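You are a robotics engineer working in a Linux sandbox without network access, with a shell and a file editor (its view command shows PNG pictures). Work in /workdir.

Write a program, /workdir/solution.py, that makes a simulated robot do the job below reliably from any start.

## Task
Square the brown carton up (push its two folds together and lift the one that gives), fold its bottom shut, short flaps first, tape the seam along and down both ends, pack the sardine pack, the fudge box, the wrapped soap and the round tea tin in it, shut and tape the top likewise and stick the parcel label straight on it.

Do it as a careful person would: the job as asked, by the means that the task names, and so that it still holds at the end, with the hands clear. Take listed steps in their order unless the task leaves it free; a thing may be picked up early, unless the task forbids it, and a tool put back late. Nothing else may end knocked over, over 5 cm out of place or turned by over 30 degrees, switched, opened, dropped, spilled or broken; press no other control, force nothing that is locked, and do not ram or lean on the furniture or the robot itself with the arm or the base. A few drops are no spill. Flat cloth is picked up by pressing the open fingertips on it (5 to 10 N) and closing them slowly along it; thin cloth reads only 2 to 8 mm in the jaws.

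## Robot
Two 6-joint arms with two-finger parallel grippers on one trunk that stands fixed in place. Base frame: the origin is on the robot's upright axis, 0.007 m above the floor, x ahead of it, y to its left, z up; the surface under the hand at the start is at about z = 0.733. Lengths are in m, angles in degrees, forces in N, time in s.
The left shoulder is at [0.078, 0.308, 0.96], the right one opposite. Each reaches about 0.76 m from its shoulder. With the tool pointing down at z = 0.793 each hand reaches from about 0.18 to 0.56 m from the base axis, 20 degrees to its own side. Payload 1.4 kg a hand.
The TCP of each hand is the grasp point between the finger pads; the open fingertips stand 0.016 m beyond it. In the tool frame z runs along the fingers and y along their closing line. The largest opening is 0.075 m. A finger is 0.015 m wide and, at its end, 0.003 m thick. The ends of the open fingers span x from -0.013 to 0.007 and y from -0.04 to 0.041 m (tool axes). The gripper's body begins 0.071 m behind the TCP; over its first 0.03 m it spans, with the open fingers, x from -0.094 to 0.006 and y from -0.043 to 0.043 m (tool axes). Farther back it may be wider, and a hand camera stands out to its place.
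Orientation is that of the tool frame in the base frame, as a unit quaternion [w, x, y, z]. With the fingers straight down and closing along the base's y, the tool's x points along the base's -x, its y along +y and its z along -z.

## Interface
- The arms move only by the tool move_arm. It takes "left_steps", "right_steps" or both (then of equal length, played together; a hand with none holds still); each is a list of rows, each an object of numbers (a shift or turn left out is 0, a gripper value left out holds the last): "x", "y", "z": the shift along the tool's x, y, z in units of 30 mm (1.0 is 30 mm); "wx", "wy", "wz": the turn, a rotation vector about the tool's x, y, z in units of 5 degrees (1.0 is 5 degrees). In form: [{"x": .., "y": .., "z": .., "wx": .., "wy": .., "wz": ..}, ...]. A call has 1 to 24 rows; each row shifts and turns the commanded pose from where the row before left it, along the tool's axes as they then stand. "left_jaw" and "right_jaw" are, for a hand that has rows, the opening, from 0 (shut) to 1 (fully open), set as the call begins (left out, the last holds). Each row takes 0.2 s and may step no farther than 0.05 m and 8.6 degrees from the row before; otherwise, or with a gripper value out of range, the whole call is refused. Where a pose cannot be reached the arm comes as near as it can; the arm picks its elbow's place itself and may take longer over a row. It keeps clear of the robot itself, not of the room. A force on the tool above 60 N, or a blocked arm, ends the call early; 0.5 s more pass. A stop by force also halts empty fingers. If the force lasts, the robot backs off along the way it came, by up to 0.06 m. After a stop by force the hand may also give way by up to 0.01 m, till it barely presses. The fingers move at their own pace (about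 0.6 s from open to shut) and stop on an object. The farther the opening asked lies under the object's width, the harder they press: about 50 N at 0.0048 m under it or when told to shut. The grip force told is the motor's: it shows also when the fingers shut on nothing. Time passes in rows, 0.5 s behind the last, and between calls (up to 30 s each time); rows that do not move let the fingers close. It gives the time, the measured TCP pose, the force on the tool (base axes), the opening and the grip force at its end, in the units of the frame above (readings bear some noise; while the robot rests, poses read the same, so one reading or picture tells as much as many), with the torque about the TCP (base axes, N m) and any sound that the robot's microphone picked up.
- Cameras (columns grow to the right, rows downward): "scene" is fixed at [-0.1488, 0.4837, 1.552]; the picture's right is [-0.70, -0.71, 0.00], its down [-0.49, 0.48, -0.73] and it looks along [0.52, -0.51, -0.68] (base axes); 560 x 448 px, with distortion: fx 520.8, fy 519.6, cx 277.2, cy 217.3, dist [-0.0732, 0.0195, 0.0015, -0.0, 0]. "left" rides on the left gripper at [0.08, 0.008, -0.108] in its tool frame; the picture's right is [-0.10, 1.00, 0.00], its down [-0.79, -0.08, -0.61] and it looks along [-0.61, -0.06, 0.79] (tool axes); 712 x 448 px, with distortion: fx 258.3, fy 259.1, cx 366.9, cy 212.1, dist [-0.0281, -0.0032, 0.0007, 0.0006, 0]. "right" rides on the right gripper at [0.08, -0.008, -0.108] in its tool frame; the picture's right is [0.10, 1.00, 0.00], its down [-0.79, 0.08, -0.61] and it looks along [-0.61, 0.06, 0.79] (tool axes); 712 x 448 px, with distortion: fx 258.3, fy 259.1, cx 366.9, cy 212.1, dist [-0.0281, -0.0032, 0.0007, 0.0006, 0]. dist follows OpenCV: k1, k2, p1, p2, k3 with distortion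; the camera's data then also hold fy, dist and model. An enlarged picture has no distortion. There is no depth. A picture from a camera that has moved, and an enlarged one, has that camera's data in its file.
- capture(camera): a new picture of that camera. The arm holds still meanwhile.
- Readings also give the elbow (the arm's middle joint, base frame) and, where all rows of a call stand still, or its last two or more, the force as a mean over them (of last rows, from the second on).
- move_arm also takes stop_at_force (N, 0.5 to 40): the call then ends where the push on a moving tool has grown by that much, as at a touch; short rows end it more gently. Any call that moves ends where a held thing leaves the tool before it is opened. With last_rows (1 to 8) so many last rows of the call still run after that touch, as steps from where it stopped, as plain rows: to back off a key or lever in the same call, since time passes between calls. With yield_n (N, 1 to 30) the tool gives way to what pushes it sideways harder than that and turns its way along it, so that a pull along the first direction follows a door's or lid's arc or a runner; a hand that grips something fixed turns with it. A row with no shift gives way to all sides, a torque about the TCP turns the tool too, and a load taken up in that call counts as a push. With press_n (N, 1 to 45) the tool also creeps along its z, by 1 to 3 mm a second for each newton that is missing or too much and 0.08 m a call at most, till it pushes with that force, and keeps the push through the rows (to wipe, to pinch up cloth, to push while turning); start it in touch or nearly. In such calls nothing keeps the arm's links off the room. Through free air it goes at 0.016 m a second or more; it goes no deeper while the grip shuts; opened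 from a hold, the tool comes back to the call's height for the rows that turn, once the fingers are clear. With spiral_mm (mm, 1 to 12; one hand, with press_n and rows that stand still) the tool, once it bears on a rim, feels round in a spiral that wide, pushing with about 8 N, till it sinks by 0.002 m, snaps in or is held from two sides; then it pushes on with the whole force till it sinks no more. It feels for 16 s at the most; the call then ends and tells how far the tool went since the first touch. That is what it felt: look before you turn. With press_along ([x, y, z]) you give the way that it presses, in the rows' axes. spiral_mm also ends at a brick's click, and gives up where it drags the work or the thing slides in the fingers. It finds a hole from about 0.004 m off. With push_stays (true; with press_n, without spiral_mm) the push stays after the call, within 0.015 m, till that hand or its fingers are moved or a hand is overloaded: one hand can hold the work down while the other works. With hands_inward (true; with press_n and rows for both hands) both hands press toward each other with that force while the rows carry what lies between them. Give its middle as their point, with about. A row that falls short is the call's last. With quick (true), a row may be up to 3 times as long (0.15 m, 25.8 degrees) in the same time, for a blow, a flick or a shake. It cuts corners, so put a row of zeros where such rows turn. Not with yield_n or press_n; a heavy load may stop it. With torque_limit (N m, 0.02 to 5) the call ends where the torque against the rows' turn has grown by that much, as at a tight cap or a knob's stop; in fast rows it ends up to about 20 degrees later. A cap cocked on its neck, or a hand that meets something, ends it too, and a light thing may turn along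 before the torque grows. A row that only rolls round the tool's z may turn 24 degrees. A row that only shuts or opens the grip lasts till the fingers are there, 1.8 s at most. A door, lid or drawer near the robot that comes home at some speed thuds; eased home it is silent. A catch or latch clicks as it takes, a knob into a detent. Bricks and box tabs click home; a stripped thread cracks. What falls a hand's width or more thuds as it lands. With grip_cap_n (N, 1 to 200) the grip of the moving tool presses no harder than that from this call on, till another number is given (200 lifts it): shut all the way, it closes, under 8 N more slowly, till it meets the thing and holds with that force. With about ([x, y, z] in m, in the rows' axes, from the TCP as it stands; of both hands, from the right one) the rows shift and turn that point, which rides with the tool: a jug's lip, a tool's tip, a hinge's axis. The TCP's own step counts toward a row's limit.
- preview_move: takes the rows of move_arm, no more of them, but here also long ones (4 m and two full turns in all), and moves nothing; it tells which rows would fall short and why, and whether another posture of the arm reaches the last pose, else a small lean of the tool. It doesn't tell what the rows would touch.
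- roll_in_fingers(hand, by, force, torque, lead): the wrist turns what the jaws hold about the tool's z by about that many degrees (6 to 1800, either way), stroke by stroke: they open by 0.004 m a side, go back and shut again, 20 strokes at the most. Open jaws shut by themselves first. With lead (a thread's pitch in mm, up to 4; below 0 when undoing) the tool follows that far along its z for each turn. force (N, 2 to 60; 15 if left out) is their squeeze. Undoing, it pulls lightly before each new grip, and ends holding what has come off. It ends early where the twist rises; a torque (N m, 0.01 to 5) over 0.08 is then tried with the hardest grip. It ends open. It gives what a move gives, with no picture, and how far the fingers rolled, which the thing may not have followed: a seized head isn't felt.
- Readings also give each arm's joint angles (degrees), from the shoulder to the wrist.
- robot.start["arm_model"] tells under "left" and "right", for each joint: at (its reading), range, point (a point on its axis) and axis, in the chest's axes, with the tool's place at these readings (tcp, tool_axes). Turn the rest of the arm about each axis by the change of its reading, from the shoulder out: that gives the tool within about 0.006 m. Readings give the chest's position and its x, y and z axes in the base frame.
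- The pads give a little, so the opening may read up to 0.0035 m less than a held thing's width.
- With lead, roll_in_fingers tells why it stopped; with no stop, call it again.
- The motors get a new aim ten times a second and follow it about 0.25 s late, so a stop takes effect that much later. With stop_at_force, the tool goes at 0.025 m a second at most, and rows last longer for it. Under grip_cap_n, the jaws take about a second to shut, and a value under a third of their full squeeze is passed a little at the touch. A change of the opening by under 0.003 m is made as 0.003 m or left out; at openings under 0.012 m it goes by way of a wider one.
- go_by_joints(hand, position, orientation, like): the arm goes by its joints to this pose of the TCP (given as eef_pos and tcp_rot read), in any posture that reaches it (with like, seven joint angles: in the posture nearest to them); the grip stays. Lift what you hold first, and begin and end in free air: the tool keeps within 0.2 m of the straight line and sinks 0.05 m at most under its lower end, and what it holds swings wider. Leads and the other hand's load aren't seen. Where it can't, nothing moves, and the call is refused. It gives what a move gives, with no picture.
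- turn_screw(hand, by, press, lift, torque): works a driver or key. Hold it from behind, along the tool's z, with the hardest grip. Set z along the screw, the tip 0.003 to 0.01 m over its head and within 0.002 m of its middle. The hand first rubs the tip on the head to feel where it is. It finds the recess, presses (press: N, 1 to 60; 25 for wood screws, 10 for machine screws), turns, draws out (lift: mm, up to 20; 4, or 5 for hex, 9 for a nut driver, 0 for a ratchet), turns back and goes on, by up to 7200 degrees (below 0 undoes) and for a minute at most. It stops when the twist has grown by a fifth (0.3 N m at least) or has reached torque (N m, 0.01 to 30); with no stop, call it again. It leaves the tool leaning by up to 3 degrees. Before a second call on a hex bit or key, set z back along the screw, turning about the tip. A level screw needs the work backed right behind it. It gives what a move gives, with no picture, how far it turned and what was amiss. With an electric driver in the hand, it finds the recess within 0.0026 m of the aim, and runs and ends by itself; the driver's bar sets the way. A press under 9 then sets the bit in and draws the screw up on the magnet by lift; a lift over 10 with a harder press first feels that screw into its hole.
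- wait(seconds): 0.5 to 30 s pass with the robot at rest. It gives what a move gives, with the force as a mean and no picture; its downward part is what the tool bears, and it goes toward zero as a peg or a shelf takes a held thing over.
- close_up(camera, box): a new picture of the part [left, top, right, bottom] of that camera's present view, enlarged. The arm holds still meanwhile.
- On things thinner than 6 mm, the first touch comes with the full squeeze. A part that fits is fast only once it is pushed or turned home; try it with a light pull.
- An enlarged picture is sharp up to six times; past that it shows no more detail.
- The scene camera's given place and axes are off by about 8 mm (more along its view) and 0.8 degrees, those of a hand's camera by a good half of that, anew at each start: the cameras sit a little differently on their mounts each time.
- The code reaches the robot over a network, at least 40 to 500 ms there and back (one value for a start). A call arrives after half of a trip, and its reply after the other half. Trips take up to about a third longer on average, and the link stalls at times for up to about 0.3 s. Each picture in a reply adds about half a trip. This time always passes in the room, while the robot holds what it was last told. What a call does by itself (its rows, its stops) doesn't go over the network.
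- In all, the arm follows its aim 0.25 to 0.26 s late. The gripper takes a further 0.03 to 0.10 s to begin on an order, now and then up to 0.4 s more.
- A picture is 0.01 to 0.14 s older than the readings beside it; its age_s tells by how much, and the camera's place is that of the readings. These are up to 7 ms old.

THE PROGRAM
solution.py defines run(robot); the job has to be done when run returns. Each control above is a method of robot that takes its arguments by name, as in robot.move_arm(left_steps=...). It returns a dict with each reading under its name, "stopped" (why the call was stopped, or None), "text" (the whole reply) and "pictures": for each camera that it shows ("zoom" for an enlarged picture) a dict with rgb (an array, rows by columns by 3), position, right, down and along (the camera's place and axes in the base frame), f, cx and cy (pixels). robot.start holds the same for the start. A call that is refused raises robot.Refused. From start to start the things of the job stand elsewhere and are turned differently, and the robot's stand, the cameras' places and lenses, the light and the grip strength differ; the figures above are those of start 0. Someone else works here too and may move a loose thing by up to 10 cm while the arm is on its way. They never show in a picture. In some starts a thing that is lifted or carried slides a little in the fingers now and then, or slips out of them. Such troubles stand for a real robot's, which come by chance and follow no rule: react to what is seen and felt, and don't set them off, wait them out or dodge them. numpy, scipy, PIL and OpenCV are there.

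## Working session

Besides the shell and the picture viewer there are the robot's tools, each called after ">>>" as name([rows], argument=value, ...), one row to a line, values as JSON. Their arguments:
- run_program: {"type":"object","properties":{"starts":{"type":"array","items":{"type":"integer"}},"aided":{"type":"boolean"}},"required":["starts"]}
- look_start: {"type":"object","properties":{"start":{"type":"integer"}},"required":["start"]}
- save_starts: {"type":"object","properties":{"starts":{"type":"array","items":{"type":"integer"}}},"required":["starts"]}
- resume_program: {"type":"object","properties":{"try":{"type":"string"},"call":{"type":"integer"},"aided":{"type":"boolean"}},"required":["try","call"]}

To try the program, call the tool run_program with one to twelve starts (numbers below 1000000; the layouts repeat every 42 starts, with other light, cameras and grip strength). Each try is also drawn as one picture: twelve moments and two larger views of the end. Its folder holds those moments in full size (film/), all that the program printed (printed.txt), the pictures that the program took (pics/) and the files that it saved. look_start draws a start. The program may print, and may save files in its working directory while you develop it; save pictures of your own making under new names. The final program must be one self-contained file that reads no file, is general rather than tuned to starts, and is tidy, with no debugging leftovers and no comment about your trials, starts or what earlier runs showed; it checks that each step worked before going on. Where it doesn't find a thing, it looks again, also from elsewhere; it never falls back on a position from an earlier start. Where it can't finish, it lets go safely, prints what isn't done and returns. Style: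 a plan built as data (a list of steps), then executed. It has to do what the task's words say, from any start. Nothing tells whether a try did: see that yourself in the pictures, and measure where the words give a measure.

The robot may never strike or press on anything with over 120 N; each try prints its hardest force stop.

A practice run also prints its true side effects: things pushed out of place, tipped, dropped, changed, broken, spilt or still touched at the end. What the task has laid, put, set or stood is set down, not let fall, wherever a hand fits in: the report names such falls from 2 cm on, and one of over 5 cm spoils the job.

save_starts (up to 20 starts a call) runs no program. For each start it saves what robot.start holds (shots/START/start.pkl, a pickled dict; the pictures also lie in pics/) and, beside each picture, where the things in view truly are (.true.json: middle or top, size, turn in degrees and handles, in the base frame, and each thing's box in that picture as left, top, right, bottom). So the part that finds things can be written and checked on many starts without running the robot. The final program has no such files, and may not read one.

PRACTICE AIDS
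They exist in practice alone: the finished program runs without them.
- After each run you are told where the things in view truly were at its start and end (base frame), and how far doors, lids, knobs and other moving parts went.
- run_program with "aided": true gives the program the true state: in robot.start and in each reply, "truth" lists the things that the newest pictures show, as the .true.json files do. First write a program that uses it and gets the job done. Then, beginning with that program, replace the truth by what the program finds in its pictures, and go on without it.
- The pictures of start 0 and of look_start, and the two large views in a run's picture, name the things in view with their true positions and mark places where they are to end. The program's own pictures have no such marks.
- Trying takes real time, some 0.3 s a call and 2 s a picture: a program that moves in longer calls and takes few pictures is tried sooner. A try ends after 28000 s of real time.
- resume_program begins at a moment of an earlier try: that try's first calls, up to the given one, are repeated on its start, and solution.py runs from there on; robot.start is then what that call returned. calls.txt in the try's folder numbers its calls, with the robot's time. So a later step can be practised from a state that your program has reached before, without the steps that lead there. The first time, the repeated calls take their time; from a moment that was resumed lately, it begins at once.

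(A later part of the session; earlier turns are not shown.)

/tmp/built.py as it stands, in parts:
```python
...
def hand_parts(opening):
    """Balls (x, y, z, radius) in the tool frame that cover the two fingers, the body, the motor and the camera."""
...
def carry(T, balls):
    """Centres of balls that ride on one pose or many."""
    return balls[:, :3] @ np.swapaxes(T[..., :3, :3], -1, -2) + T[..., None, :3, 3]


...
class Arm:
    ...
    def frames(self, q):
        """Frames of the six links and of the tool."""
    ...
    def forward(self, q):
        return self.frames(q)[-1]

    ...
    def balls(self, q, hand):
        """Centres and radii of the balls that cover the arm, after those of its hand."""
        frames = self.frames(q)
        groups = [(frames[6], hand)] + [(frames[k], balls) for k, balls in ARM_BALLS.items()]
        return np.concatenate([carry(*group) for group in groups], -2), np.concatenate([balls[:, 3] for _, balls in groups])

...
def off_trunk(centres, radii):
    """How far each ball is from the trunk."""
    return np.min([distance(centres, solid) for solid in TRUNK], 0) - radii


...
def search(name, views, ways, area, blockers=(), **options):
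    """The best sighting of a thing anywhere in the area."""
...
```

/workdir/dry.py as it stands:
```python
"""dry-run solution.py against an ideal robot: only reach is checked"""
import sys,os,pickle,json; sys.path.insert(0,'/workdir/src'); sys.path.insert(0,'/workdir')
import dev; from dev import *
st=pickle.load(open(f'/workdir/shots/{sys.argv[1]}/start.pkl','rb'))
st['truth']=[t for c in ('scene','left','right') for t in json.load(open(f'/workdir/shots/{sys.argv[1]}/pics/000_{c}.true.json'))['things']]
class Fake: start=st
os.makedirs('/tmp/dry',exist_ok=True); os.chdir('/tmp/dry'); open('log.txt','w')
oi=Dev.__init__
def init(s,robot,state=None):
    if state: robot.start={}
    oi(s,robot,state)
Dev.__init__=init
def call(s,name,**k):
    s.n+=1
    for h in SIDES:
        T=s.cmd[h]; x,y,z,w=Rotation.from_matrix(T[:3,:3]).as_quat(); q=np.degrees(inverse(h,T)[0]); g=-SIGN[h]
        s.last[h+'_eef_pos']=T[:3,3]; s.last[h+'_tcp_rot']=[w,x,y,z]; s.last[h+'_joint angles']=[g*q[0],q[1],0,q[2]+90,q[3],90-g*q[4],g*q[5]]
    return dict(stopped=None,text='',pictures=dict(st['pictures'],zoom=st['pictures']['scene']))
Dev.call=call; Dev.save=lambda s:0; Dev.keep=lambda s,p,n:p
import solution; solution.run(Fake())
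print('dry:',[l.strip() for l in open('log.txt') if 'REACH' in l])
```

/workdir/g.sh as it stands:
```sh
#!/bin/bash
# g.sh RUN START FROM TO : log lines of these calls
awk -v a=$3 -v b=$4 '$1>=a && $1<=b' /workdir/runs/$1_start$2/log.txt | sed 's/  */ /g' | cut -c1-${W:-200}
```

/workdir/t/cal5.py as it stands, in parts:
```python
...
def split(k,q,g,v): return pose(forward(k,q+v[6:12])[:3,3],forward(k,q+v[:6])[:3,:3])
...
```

```bash
cd /workdir; cat p/taper.py; W=220 ./g.sh 128 69 560 600 | cut -c1-220 | tail -32
```

```text
from gunner import *

# ---------------------------------------------------------------- taping

# The roller's way: along the seam and above it, the gun's backward lean, and the push along the seam and upward.
# It goes lightly round the edges, where a push would make it jump.
END = LENGTH / 2 + CARD / 2 + ROLLER
TAPE_WAY = np.array([(-END - 0.05, -0.03, 12, 0, 0), (-END - 0.004, -0.067, 12, 0, 0), (-END, -0.067, 12, 6.2, 0), (-END, -0.011, 12, 6.2, 0),
                     (-END, -0.013, 12, 1, 0), (-END + 0.002, 0.015, 14, 0.5, 0), (-0.107, ROLLER + 0.002, 16, 0.5, 0),
                     (-0.107, ROLLER, 16, 0.5, -6), (-0.114, ROLLER, 16, 0, -6), (0.009, ROLLER, 16, 0.7, -6),
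                     (0.091, ROLLER, -25, 0.7, -6), (0.115, ROLLER, -30, 0, -6), (0.113, ROLLER, -30, 0, -1), (END + 0.002, 0.012, -40, 0, 0),
                     (END + 0.002, -0.012, -45, 0, 0), (END, -0.012, -45, -5.4, 0), (END, -0.066, -45, -5.4, 0), (END + 0.004, -0.066, -45, 0, 0),
                     (END + 0.045, -0.066, -31, 0, 0)])

# The tape is heard to pay out once for each such length. The roller goes by these, since sounds close together are heard as one.
RIP = 0.02

# The way's stretches: from which row to which, and how often the tape is heard if it sticks all along: one way, and to and fro.
UP_WALL, OVER_EDGE, FIRST_HALF = (0, 3, 3, 3), (3, 8, 0, 0), (8, 9, 6, 11)
SECOND_HALF, DOWN_WALL, CUT = (9, 11, 5, 9), (11, 16, 3, 3), (16, 18, 0, 0)
HANDOVER = SECOND_HALF[0]

# The left hand holds first on both long flaps, then beside the seam; steeply and with both pads, else it slides or digs in.
# The jaws' opening; and the choices for the far fingertip's place along and across the seam, and the hand's heading, tilt and roll.
FIRST_HOLD = OPEN, grid((0.065, 0.08), [-OPEN / 2], [0], range(0, 37, 4), [180])
SECOND_HOLD = 0.055, grid((0.06, 0.08, 0.1), [-0.074], range(45, 91, 5), range(31, 48, 4), [0])


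def gun_poses(S, way):
    return S @ pose(way[:, :1] * X + way[:, 1:2] * Z, rot(Y, -way[:, 2]) @ axes(Y, -Z))


class Taper(Gunner):
    """Tapes a seam with the gun in the right hand, while the left one holds the carton."""

    def taping(self):
        """The errand of taking the gun in a grip that reaches all along the seam."""
        grips, prefer = gun_grips(True)
        stages = [Stage(gun @ GUN_HOLD @ grips @ turn(Y, slid), 0, ()) for gun in gun_poses(seam_frame(self.carton), TAPE_WAY) for slid in (-3, 3)]
        prefer = prefer + np.minimum(2 * self.rate("right", stages, stay=0), DOABLE)
        return Errand("tape gun", grips, prefer - prefer.min())

    def hold_for(self, S, moments, opening, choices):
        """The left hand's best way to press on the shut carton while the gun passes."""
        along, _, head, tilt, roll = choices.T
        turns, solids = rot(Z, -head) @ rot(Y, 180 + tilt) @ rot(Z, roll), self.solids("carton", "tape gun")
        poses = S @ tip_at(choices[:, :3] * [1, 1, 0] + opening / 2 * np.abs(turns[:, :, 1]) * [-1, 1, 0], turns)
        stages = [Stage(P, opening, solids + gun, other=q) for P, some in ((pose(0.075 * Z) @ poses, moments[:1]), (poses, moments)) for gun, q in some]
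        return self.choose("left", stages, ((tilt - 25) / 30) ** 2 + np.maximum(0, tilt - 39) / 5 + 10 * (along - along.min()))

    def tape_plan(self, carton, grip):
        """The right hand's way with the gun, and the left hand's two holds."""
        S, held = seam_frame(carton), balls_round(shape("tape gun", Thing(pose())), grip)
        guns = gun_poses(S, TAPE_WAY)
        way = self.choose("right", [Stage(gun @ grip, 0.022, self.solids("carton", "tape gun"), held=held) for gun in guns], stay=0)
        bulk = [solid._replace(half=np.add(solid.half, 0.012 * bool(solid.colour))) for solid in shape("tape gun", Thing(pose()))]
        passing = [(moved(gun, bulk), q) for gun, q in zip(guns, self.arms["right"].inverse(way.poses)[0])][HANDOVER:]
        return way, self.hold_for(S, passing[:1], *FIRST_HOLD), self.hold_for(S, passing, *SECOND_HOLD)

    def set_for_taping(self, attempt, end):
        """Set the carton so that the gun gets all along its seam. If the gun is in the hand already, it is put back for this only at need."""
        def cost(carton, grip=GUN_HOLD @ gun_grips(True)[0][2]):
            return max(0, np.dot([choice.cost for choice in self.tape_plan(carton, grip)], [3, 1, 1]) - 3.5)

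        if self.load["right"].name:
            folded = flap_angles(self.watch(free=["left"]), LONG, end).min() > AJAR - 5
            if folded and cost(self.carton, inv(self.load["right"].thing.pose)) < 2 * FAIR:
                return
            self.return_gun(0)
            if not folded:
                raise Failed("a long flap has risen")
        elif self.gun_amiss()[0] > 0.1 and attempt < 2:
            self.return_gun(0)
        self.set_handy(attempt, yaw=TAPING, further_cost=cost)

    def roll(self, S, way):
        """Run the roller through these rows of its way. Where it presses, it follows the card as that yields, and is held back if it runs ahead."""
        grip, plane = inv(self.load["right"].thing.pose), S[:3, :3:2]
        for start, goal in zip(way, way[1:]):
            for step in np.linspace(start, goal, max(1, round(np.linalg.norm((goal - start)[:2]) / RIP + 0.2)) + 1)[1:]:
                gun, push, inward = gun_poses(S, step[None])[0], plane @ step[3:], plane @ np.sign(np.trunc(step[3:] / 3))
                sunk = np.clip((self.point("right") - gun[:3, 3]) @ inward, -0.006, 0.014) if self.push["right"] @ inward > 3 else 0.006
                onward = plane @ np.sign(np.trunc((goal - start)[:2] / 0.01)) * inward.any()
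                gun = pose(sunk * inward + 0.8 * min(0, self.lag("right") @ onward) * onward) @ gun
                heard = len(self.sounds)  #D
                self.creep({"right": gun @ grip}, 0.004, 2, 4, {"right": unit(push)}, speed=0.04, push={"right": push})
                log("     roll", mm(step[:2]), mm(apply(inv(S), self.point("right"))), (self.effort("right") @ S[:3, :3]).round(), self.sounds[heard:].replace("heard: ", ""))  #D
                if self.opening("right") < 0.012:
                    raise Failed("the tape gun slipped out of the jaws")
                if inward.any() and np.linalg.norm(self.lag("right") @ S[:3, :3] / [0.032, 0.02, 0.032]) > 1:
                    raise Failed("the tape gun's roller left its way")

    def lay_tape(self, S, *stretches):
        """Roll along stretches, and to and fro over each, farther and more firmly, if too little tape paid out. Gives whether it stuck all along."""
        stuck = True
        for first, last, once, twice in stretches:
            way = TAPE_WAY[first:last + 1]
            self.roll(S, way)
            log("   rips", self.sounds.count("rip"), "of", once)  #D
            firm, lacking = way[np.abs(way[:, 3:] - way[-1, 3:]).max(1) < 1] * [1, 1, 1, 1.25, 1.4], self.sounds.count("rip") < once
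            on_wall = np.abs(firm[:, 3:4]) > 1
            for _ in range(2):
                if lacking:
                    firm, self.sounds = firm + np.where(on_wall, [0, 0.003, 0, 0, 0], firm * [0.025, 0, 0, 0, 0]), ""
                    self.roll(S, [*(np.where(on_wall, 1, [1, 1, 1, -1, 1]) * firm)[::-1], *firm])
                    log("   again", self.sounds.count("rip"))  #D
                    lacking = self.sounds.count("rip") < twice
            stuck, self.sounds = stuck and not lacking, ""
        return stuck

    def tape(self, attempt, end):
        """Press the long flaps shut, and lay tape up one end of the carton, along the seam and down the other end."""
        self.shut.discard(end)
        if not self.load["right"].name:
            self.take_gun(self.taping())
        for _ in range(2):
            way, first, second = self.tape_plan(self.watch(free=["left"]), inv(self.load["right"].thing.pose))
            log("   tape", why(way, first, second))  #D
            self.come_to([way, first], (None, OPEN))
            self.check_held("right")
        self.move({"left": pose(0.035 * Z) @ first.poses[1]}, 0.05)
        self.creep({"left": first.poses[1]}, 0.005, 2, loose={"left": Z}, speed=GENTLY, push={"left": -20 * Z})
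        carton = self.watch(bent(self.carton, {(wall, end): 90 for wall in WALLS}), free=())
        if flap_angles(carton, LONG, end).min() < 78:
            raise Failed("the long flaps did not go down")
        S, self.things["carton"] = seam_frame(carton), bent(carton, {(wall, end): 90 for wall in WALLS})
        self.shut.add(end)
        self.load["right"] = self.load["right"]._replace(point=self.load["right"].thing.pose[:3, 3])
        self.sounds = ""
        stuck = self.lay_tape(S, UP_WALL, OVER_EDGE, FIRST_HALF)
        self.ease(*SIDES, right=-6 * Z)
        self.move({"left": first.poses[0]}, 0.05)
        second = self.tape_plan(self.watch(free=()), inv(self.load["right"].thing.pose))[2]
        log("   second", why(second))  #D
        self.come_to([second], SECOND_HOLD[:1])
        self.move({"left": pose(0.03 * Z) @ second.poses[1]})
        self.creep({"left": second.poses[1]}, 0.004, 2, loose={"left": Z}, speed=0.035)
        self.move({"left": second.poses[1]}, rest=3, push={"left": (0.7 * len(self.packed) - 20) * Z})
        S = seam_frame(self.watch(free=()))
        stuck &= self.lay_tape(S, SECOND_HALF, DOWN_WALL, CUT)
        self.load["right"] = self.load["right"]._replace(point=TIP)
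        self.lift_off("left")
        log("   lifted off", mm(self.lag("left")), self.effort("left").round())  #D
        self.lookout("left", S[:3, 3], 0.5, 0.45)
        if not stuck:
            raise Failed("the tape did not stick all along")
560 roll [-99 13] [-111 -1 5] [1 -1 -10] 
562 roll [-81 13] [-83 -1 5] [1 -0 -10] rip
563 roll [-63 13] [-61 0 4] [1 -1 -10] 
564 roll [-45 13] [-44 1 4] [1 -1 -10] rip
566 roll [-27 13] [-23 0 4] [1 0 -10] rip
567 roll [-9 13] [-11 1 4] [1 -1 -9] rip
569 roll [9 13] [14 1 4] [1 0 -9] rip
569 again 11
574 seen carton 0.83/0.83 240 [403 -198 135] yaw 129 roll 180 pitch 0 c 90 top [2 0 0 1] bot [90 90 90 90] ERR [0 -3 1] -0.7 [0 1 -0 0 0 0 -0 -0 -0]
574 second ((left 2.71 margin 5 lack [0 0 0.5 0.5 0.5 0.2 0.2 0.2 0.1 0 0] q [-34 45 -43 75 -37 -113]))
580 strain left:(142 28) 4
583 seen carton 0.81/0.81 225 [406 -198 135] yaw 128 roll -180 pitch 0 c 90 top [2 0 0 1] bot [90 90 90 90] ERR [2 -0 0] -0.5 [0 1 -0 0 0 -0 -0 -0 -0]
584 roll [30 13] [31 -2 7] [1 -0 -7] rip
585 roll [50 13] [51 -2 8] [0 0 -6] rip
587 roll [70 13] [72 -2 10] [-0 -0 -7] rip
588 roll [91 13] [86 -2 12] [1 1 -5] 
590 roll [115 13] [127 8 -4] [0 1 -2] rip
590 rips 4 of 5
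592 roll [93 13] [120 1 -22] [-4 -5 -10] snap
592 FAILED tape the tape gun's roller left its way (tape:140 lay_tape:105 roll:91)
595 at failure TRUE [411 -200 135] yaw 130 roll 180 pitch 0 c 90 top [1 1 -0 0] bot [90 90 90 90]
```

```bash
cd /workdir; python3 - <<'E'
import re,glob
for run in ('127','128'):
  for d in sorted(glob.glob(f'runs/{run}_start*')):
    L=open(d+'/log.txt').read().split('\n'); on=False; out=''
    for l in L:
        m=re.search(r'^(\d+)\s+roll \[(\S+) (\S+)\] \[(\S+) (\S+) (\S+)\] \[(.*)\] ?(.*)',l)
        if ' second ' in l: on=True; out=d[5:]+' '+l.split()[0]+': '; last=0
        if on and m:
            n=int(m[1]); two='*' if n-last==2 else ''; last=n
            if m[3]=='13' and int(m[2])>=60: out+=f"{m[2]}>{m[4]}/{m[6]}{two}{'r' if 'rip' in m[8] else ''}{'S' if 'snap' in m[8] else ''} "
            elif m[3]=='13': out+=('r' if 'rip' in m[8] else '.')+' '
            else: on=False; print(out)
        elif on and ('rips' in l or 'again' in l): out+='|'+l.split()[2]+'| '
        elif on and 'FAILED' in l: on=False; print(out,'FAIL')
E
```

```text
127_start31 498: r r 70>73/17r 91>89/17*r 112>106/17*r |5| 112>116/18* 
127_start31 1097: r r 70>71/13r 91>90/13*r 112>108/13r |5| 112>113/14* 
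127_start32 555: r r 70>73/10r 91>90/10r 112>107/10*r |5| 112>116/12* 
127_start32 1273: r r 70>71/11r 91>94/11r 112>105/11*r |5| 112>108/13 
127_start33 587: r r 70>68/10r 91>93/11*r 112>110/10*r |5| 112>112/12 
127_start33 1243: r r 70>73/8*r 91>89/8r 112>107/8*r |5| 112>113/9 
127_start34 629: r r 70>73/11*r 91>91/11r 112>107/11*r |5| 112>112/14 
127_start34 1245: r r 70>74/11*r 91>86/11r 112>111/11*r |5| 112>112/13 
127_start35 543: r r 70>70/13r 91>92/13r 112>106/13* |4| 91>97/13 70>69/13r r r r . . r 70>72/13r 91>91/13*r 112>102/12* |8| 91>97/13 70>71/12r r r r . r r 70>73/13r 91>91/12r 112>105/12* |8| 112>116/15* 
127_start35 686: r r 70>69/13r 91>92/13r 112>108/12* |4| 91>96/12 70>70/12r r r r . r r 70>72/13r 91>93/12*r 112>102/12* |8| 91>98/12 70>71/13r r r r . r r 70>71/13r 91>90/13*r 112>107/12* |8| 112>110/14 
127_start35 853: r r 70>71/14r 91>91/13r 112>108/13* |4| 91>96/12r 70>72/12r r r r . . r 70>73/13r 91>92/12*r 112>104/12* |9| 112>113/14 
127_start35 1586: r r 70>71/11r 91>91/11r 112>108/10*r |5| 112>111/13 
127_start37 633: r r 70>73/9r 91>92/10r 112>106/10*r |5| 112>111/12 
127_start37 1298: r r 70>71/16r 91>92/15r 112>107/15r |5| 112>109/17 
127_start38 578: r r 70>72/13r 91>92/13*r 112>107/13*r |5| 112>113/14 
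127_start38 1191: r r 70>71/11*r 91>91/11*r 112>108/10*r |5| 112>113/11 
127_start39 681: r r 70>70/9r 91>91/9r 112>105/9*r |5| 112>115/14 
127_start39 1362: r r 70>69/11r 91>91/10r 112>110/10*r |5| 112>113/13 
127_start40 623: r r 70>71/10r 91>90/11r 112>108/12*r |5| 112>113/13 
127_start40 1252: r r 70>71/10r 91>90/11*r 112>111/11r |5| 112>112/13* 
127_start41 623: r r 70>71/10r 91>89/10r 112>108/10*r |5| 112>115/13* 
127_start41 1477: r r 70>72/10r 91>91/10r 112>105/10*r |5| 112>109/13 
128_start109 711: r r 70>72/8*r 91>90/9*r 115>112/8*r |5| 113>114/9 
128_start43 530: r r 70>70/10r 91>90/11r 115>107/11*r |5| 113>116/13* 
128_start43 1094: r r 70>71/11r 91>88/11r 115>115/11*r |5| 113>115/21* 
128_start45 773: r r 70>72/10r 91>93/9r 115>107/9*r |5| 113>109/10 
128_start45 1376: r r 70>68/9*r 91>92/9*r 115>106/8*r |5| 113>118/9* 
128_start62 586: r r 70>69/11r 91>89/11r 115>109/11*r |5| 113>113/12 
128_start62 1276: r r 70>72/11r 91>89/11r 115>110/10*r |5| 113>114/11 
128_start63 641: r . 70>73/10*r 91>91/10*r 115>111/10r |4| 93>91/9r 72>68/9*r . r r . r . 72>61/9*r 93>95/9*r 118>129/-25*rS  FAIL
128_start63 782:  FAIL
128_start63 868:  FAIL
128_start63 1011: r r 70>71/9r 91>93/10r 115>114/9r |5| 113>115/15* 
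128_start63 1186: r r 70>71/9*r 91>93/10*r 115>113/10r |5| 113>112/15* 
128_start63 1798: r . 70>73/10*r 91>90/11r 115>111/11*r |4| 93>95/10r 72>65/10*r . r r . r . 72>64/9r 93>93/10r 118>114/11*r |8| 96>95/10*r 78>82/10 61>56/9*r . r r . r . 61>57/9 78>80/9r 96>94/10r 121>118/10*r |8| 113>116/16* 
128_start63 1956: r r 70>71/10r 91>91/10r 115>110/10*r |5| 113>109/14 
128_start64 491: r r 70>67/11r 91>90/11r 115>113/11*r |5| 113>114/13 
128_start64 1128: r r 70>73/10*r 91>85/11r 115>115/11*r |5| 113>115/14 
128_start65 547: r r 70>71/14r 91>91/13*r 115>109/13*r |5| 113>115/15* 
128_start65 1212: r r 70>69/13r 91>92/13*r 115>110/13r |5| 113>111/15 
128_start69 574: r r 70>72/10*r 91>86/12 115>127/-4*r |4| 93>120/-22*S  FAIL
128_start69 698: r r 70>72/9r 91>92/11r 115>110/11*r |5| 113>110/12 
128_start69 1354: r r 70>70/12r 91>91/12r 115>112/12*r |5| 113>112/14 
128_start77 577: r r 70>72/12r 91>87/13*r 115>113/13*r |5| 113>115/14* 
128_start77 1311: r r 70>71/16r 91>90/16r 115>114/15*r |5| 113>114/17 
128_start78 540: r r 70>70/11*r 91>92/12r 115>110/11*r |5| 113>115/12 
128_start78 1338: r r 70>72/10r 91>92/10r 115>108/11*r |5| 113>117/12* 
```

```bash
cd /workdir; W=180 ./g.sh 128 45 655 675 | cut -c1-180 | tail -22;  W=180 ./g.sh 128 63 676 790 | grep -v " roll \[" | cut -c1-200 | tail -32
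```

```text
655 roll [-141 -67] [-145 -0 -66] [0 -0 -1] 
656 roll [-137 -67] [-127 1 -64] [6 -1 -2] 
657 roll [-137 -48] [-127 -1 -50] [6 -0 -1] 
658 roll [-137 -30] [-127 -1 -31] [7 -0 -1] rip, rip
660 roll [-137 -11] [-127 -0 -10] [7 -1 -2] rip
660 rips 3 of 3
661 roll [-137 -13] [-134 0 -12] [1 -0 -2] 
662 roll [-136 1] [-134 0 1] [1 0 -1] 
663 roll [-135 15] [-130 -2 15] [1 1 -1] 
664 roll [-121 15] [-121 -1 14] [1 -0 -1] rip
665 roll [-107 15] [-97 1 16] [0 -1 -2] 
667 roll [-107 13] [-100 1 13] [0 -1 -9] 
669 roll [-114 13] [-117 0 13] [-0 -0 -7] 
669 rips 1 of 0
671 roll [-94 13] [-131 9 -24] [2 -2 -2] snap
671 FAILED tape the tape gun's roller left its way (tape:130 lay_tape:98 roll:91)
674 at failure TRUE [386 -214 135] yaw 129 roll 180 pitch 0 c 90 top [1 1 0 -0] bot [90 90 90 90]
677 FAILED tape the tape gun's roller left its way (tape:140 lay_tape:105 roll:91)
680 at failure TRUE [399 -221 135] yaw 130 roll -180 pitch 0 c 88 top [0 -0 -0 1] bot [90 90 90 90]
692 seen carton 0.76/0.76 321 [404 -217 135] yaw 129 roll 180 pitch 0 c 89 top [2 1 0 2] bot [90 90 90 90] ERR [5 -1 1] -0.5 [0 2 1 0 0 -0 -0 -0 -0]
698 seen carton 0.76/0.76 322 [404 -216 134] yaw 129 roll 180 pitch 0 c 89 top [2 1 -0 1] bot [90 90 90 90] ERR [5 -0 -0] -0.4 [0 2 1 -0 -0 -0 -0 -0 -0]
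698 STEP 10 set_for_taping | sim 1377 wall 2217 cpu 283
704 seen carton 0.76/0.76 352 [404 -216 133] yaw 129 roll 180 pitch 0 c 89 top [3 1 0 1] bot [90 77 90 88] ERR [5 0 -1] -0.4 [0 2 1 0 0 -0 -14 -0 -3]
704 tape ((r 0) (l 0.5) (left 3.1 margin 3 lack [0 0 0.5 0.5 0.5 0.2 0.1 0.1 0.1 0 0] q [-34 47 -42 71 -36 -114]))
711 held tape gun 0.589 170 [-0 0 -0] [-0 2 0] (ERR [4 -6 1] roller [4 -9 1])
714 seen carton 0.69/0.69 297 [403 -217 134] yaw 130 roll -180 pitch 1 c 89 top [3 1 0 2] bot [90 77 90 75] ERR [4 -2 -0] -0.2 [0 2 1 0 0 -0 -13 0 -15]
714 tape ((r 0.1) (l 0.5) (left 3.15 margin 6 lack [0 0 0.3 0.4 0.4 0 0 0 0 0 0] q [-33 53 -51 77 -42 -107]))
721 held tape gun 0.587 172 [0 -0 1] [0 0 0] (ERR [3 -6 1] roller [1 -9 1])
723 strain left:(140 25) 8
724 strain left:(122 21) 1
727 seen carton 0.78/0.78 255 [411 -233 134] yaw 130 roll -180 pitch 1 c 89 top [2 1 -0 2] bot [90 89 90 89] ERR [3 -1 -0] -0.3 [0 2 2 -0 0 0 -2 -0 -1]
735 rips 3 of 3
745 rips 1 of 0
754 rips 5 of 6
777 again 13
782 seen carton 0.78/0.78 241 [414 -237 137] yaw 129 roll -180 pitch 0 c 89 top [2 1 1 2] bot [90 90 90 90] ERR [5 -5 2] -0.7 [1 2 1 1 1 0 -0 0 -0]
782 second ((left 14.4 margin 1 lack [0 0 0.5 0.5 0.5 0.2 0.1 0.1 0.1 0 0] q [-36 57 -62 79 -36 -115]))
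782 FAILED tape the left hand lacks reach or room (tape:135 come_to:182)
785 at failure TRUE [409 -233 135] yaw 130 roll 180 pitch 0 c 88 top [0 -1 -0 2] bot [90 90 90 90]
```

```bash
cd /workdir; awk '$1>=760 && $1<=767' runs/128_start62/read.txt; awk '$1>=590 && $1<=598' runs/128_start64/read.txt;  awk '$1>=286 && $1<=292 || $1==348' runs/128_start66/read.txt; grep -h "would meet" runs/12[0-8]*/log.txt | cut -c1-150; cat > t/q1.py <<'E'
from dry import *
from job import *
import re
def rd(run,n):
    for l in open(f'/workdir/runs/{run}/read.txt'):
        if l.startswith(f'{n} '):
            v=[np.array(x.split(),float) for x in re.findall(r'\[([^\]]*)\]',l)]; w=re.findall(r'w (\S+)',l)
            conv=lambda a,s: np.radians([-s*a[0],a[1],a[2]-90,a[3],s*(a[4]-90),-s*a[5]])
            return {'left':(conv(v[1],1),float(w[0])/1000,v[0]),'right':(conv(v[4],-1),float(w[1])/1000,v[3])}
for run,n in (('128_start62',766),('128_start64',597),('128_start66',291),('128_start66',348)):
    d=rd(run,n); q,w,p=d['left']; a=AS_READ['left']; print(run,p,(1000*a.forward(q)[:3,3]).round())
    c,r=a.balls(q,np.vstack(hand_parts(w)))
    t=off_trunk(c,r); print('  trunk',t.argmin(),round(1000*t.min()),(1000*c[t.argmin()]).round())
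    upper = carry(a.frames(q)[1], np.outer([0, 0.06, 0.12, 0.18], [0, 0, 1, 0]))
    for nm,(others, size) in zip(('upper','pole'),((upper, 0.045), (SHOULDER['left'] + POLE, 0.062))):
        ap=np.linalg.norm(c[:38,None]-others,axis=-1).min(-1)-r[:38]-size; print('  ',nm,ap.argmin(),round(1000*ap.min()))
    c2,r2=AS_READ['right'].balls(d['right'][0],np.vstack(hand_parts(d['right'][1]))); c2=np.vstack([c2,SHOULDER['right']+POLE]); r2=np.r_[r2,[.056]*3]
    D=np.linalg.norm(c[:,None]-c2,axis=-1)-r[:,None]-r2; print('   other',np.unravel_index(D.argmin(),D.shape),round(1000*D.min()))
E
cd t; OPENBLAS_NUM_THREADS=1 python3 q1.py
```

```text
765 l [270 422 1008] q [-51 -2 105 76 53 -21] F [1 0 2] w 66.4 0 r [379 -218 982] q [0 8 99 69 76 81] F [8 0 2] w 75.0 0
766 l [214 391 919] q [-78 28 130 84 53 66] F [2 0 1] w 66.4 0 r [379 -218 982] q [0 8 99 69 76 81] F [8 1 2] w 75.0 0
767 l [214 391 919] q [-78 28 130 84 53 66] F [1 0 0] w 66.4 0 r [379 -218 982] q [0 8 99 69 76 81] F [8 1 2] w 75.0 0
597 l [191 413 905] q [-87 34 128 80 53 44] F [1 -2 3] w 0.0 39 r [298 -369 1003] q [-31 -12 112 75 54 -93] F [4 -2 3] w 0.0 43
598 l [191 413 905] q [-87 34 128 80 53 44] F [1 0 2] w 0.0 39 r [298 -369 1003] q [-31 -12 112 75 54 -93] F [4 -2 3] w 0.0 43
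286 l [351 -131 1055] q [38 34 71 43 39 90] F [-1 0 -4] w 0.0 46 r [292 -481 915] q [-57 13 112 53 53 -6] F [-1 5 1] w 49.2 0
290 l [234 -231 964] q [70 24 114 -33 77 -24] F [0 -1 4] w 50.3 0 r [292 -481 915] q [-57 13 112 53 53 -6] F [0 6 1] w 49.6 1
291 l [182 -240 924] q [83 39 124 -69 95 -78] F [1 -2 3] w 50.3 0 r [292 -481 915] q [-57 13 112 53 53 -6] F [-1 5 1] w 49.2 1
292 l [183 -240 925] q [83 39 124 -69 95 -78] F [1 1 1] w 50.3 0 r [292 -481 915] q [-57 13 112 53 53 -6] F [-1 5 1] w 49.2 0
348 l [176 -240 916] q [81 41 125 -73 86 -82] F [1 1 4] w 50.0 0 r [286 -464 916] q [-56 9 117 52 53 -5] F [-1 4 0] w 49.2 1
186   call move_arm None (right hand out of reach, approached as far as the arm can: row 2 (row 2: the arm would meet the robot's body; short by 0.009
682   call move_arm None (left hand out of reach, approached as far as the arm can: row 2 (row 2: the arm would meet the robot's body; short by 0.015 
766   call move_arm None (left hand out of reach, approached as far as the arm can: row 23 (row 23: the arm would meet the robot's body; short by 0.00
597   call move_arm None (left hand out of reach, approached as far as the arm can: row 17 (row 17: the arm would meet the robot's body; short by 0.00
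291   call move_arm None (left hand out of reach, approached as far as the arm can: row 9 (row 9: the arm would meet the robot's body; short by 0.006 
348   call move_arm None (left hand out of reach, approached as far as the arm can: row 10 (row 10: the arm would meet the robot's body; short by 0.00
128_start62 [214. 391. 919.] [215. 392. 918.]
  trunk 20 17 [173. 441. 870.]
   upper 11 46
   pole 11 43
   other (np.int64(38), np.int64(37)) 533
128_start64 [191. 413. 905.] [191. 412. 904.]
  trunk 8 17 [132. 436. 877.]
   upper 25 75
   pole 29 79
   other (np.int64(38), np.int64(51)) 559
128_start66 [ 182. -240.  924.] [ 184. -239.  923.]
  trunk 45 9 [  89.   67. 1159.]
   upper 32 215
   pole 32 287
   other (np.int64(20), np.int64(50)) 41
128_start66 [ 176. -240.  916.] [ 178. -241.  917.]
  trunk 21 17 [ 161. -181.  885.]
   upper 32 211
   pole 32 282
   other (np.int64(17), np.int64(49)) 46
```

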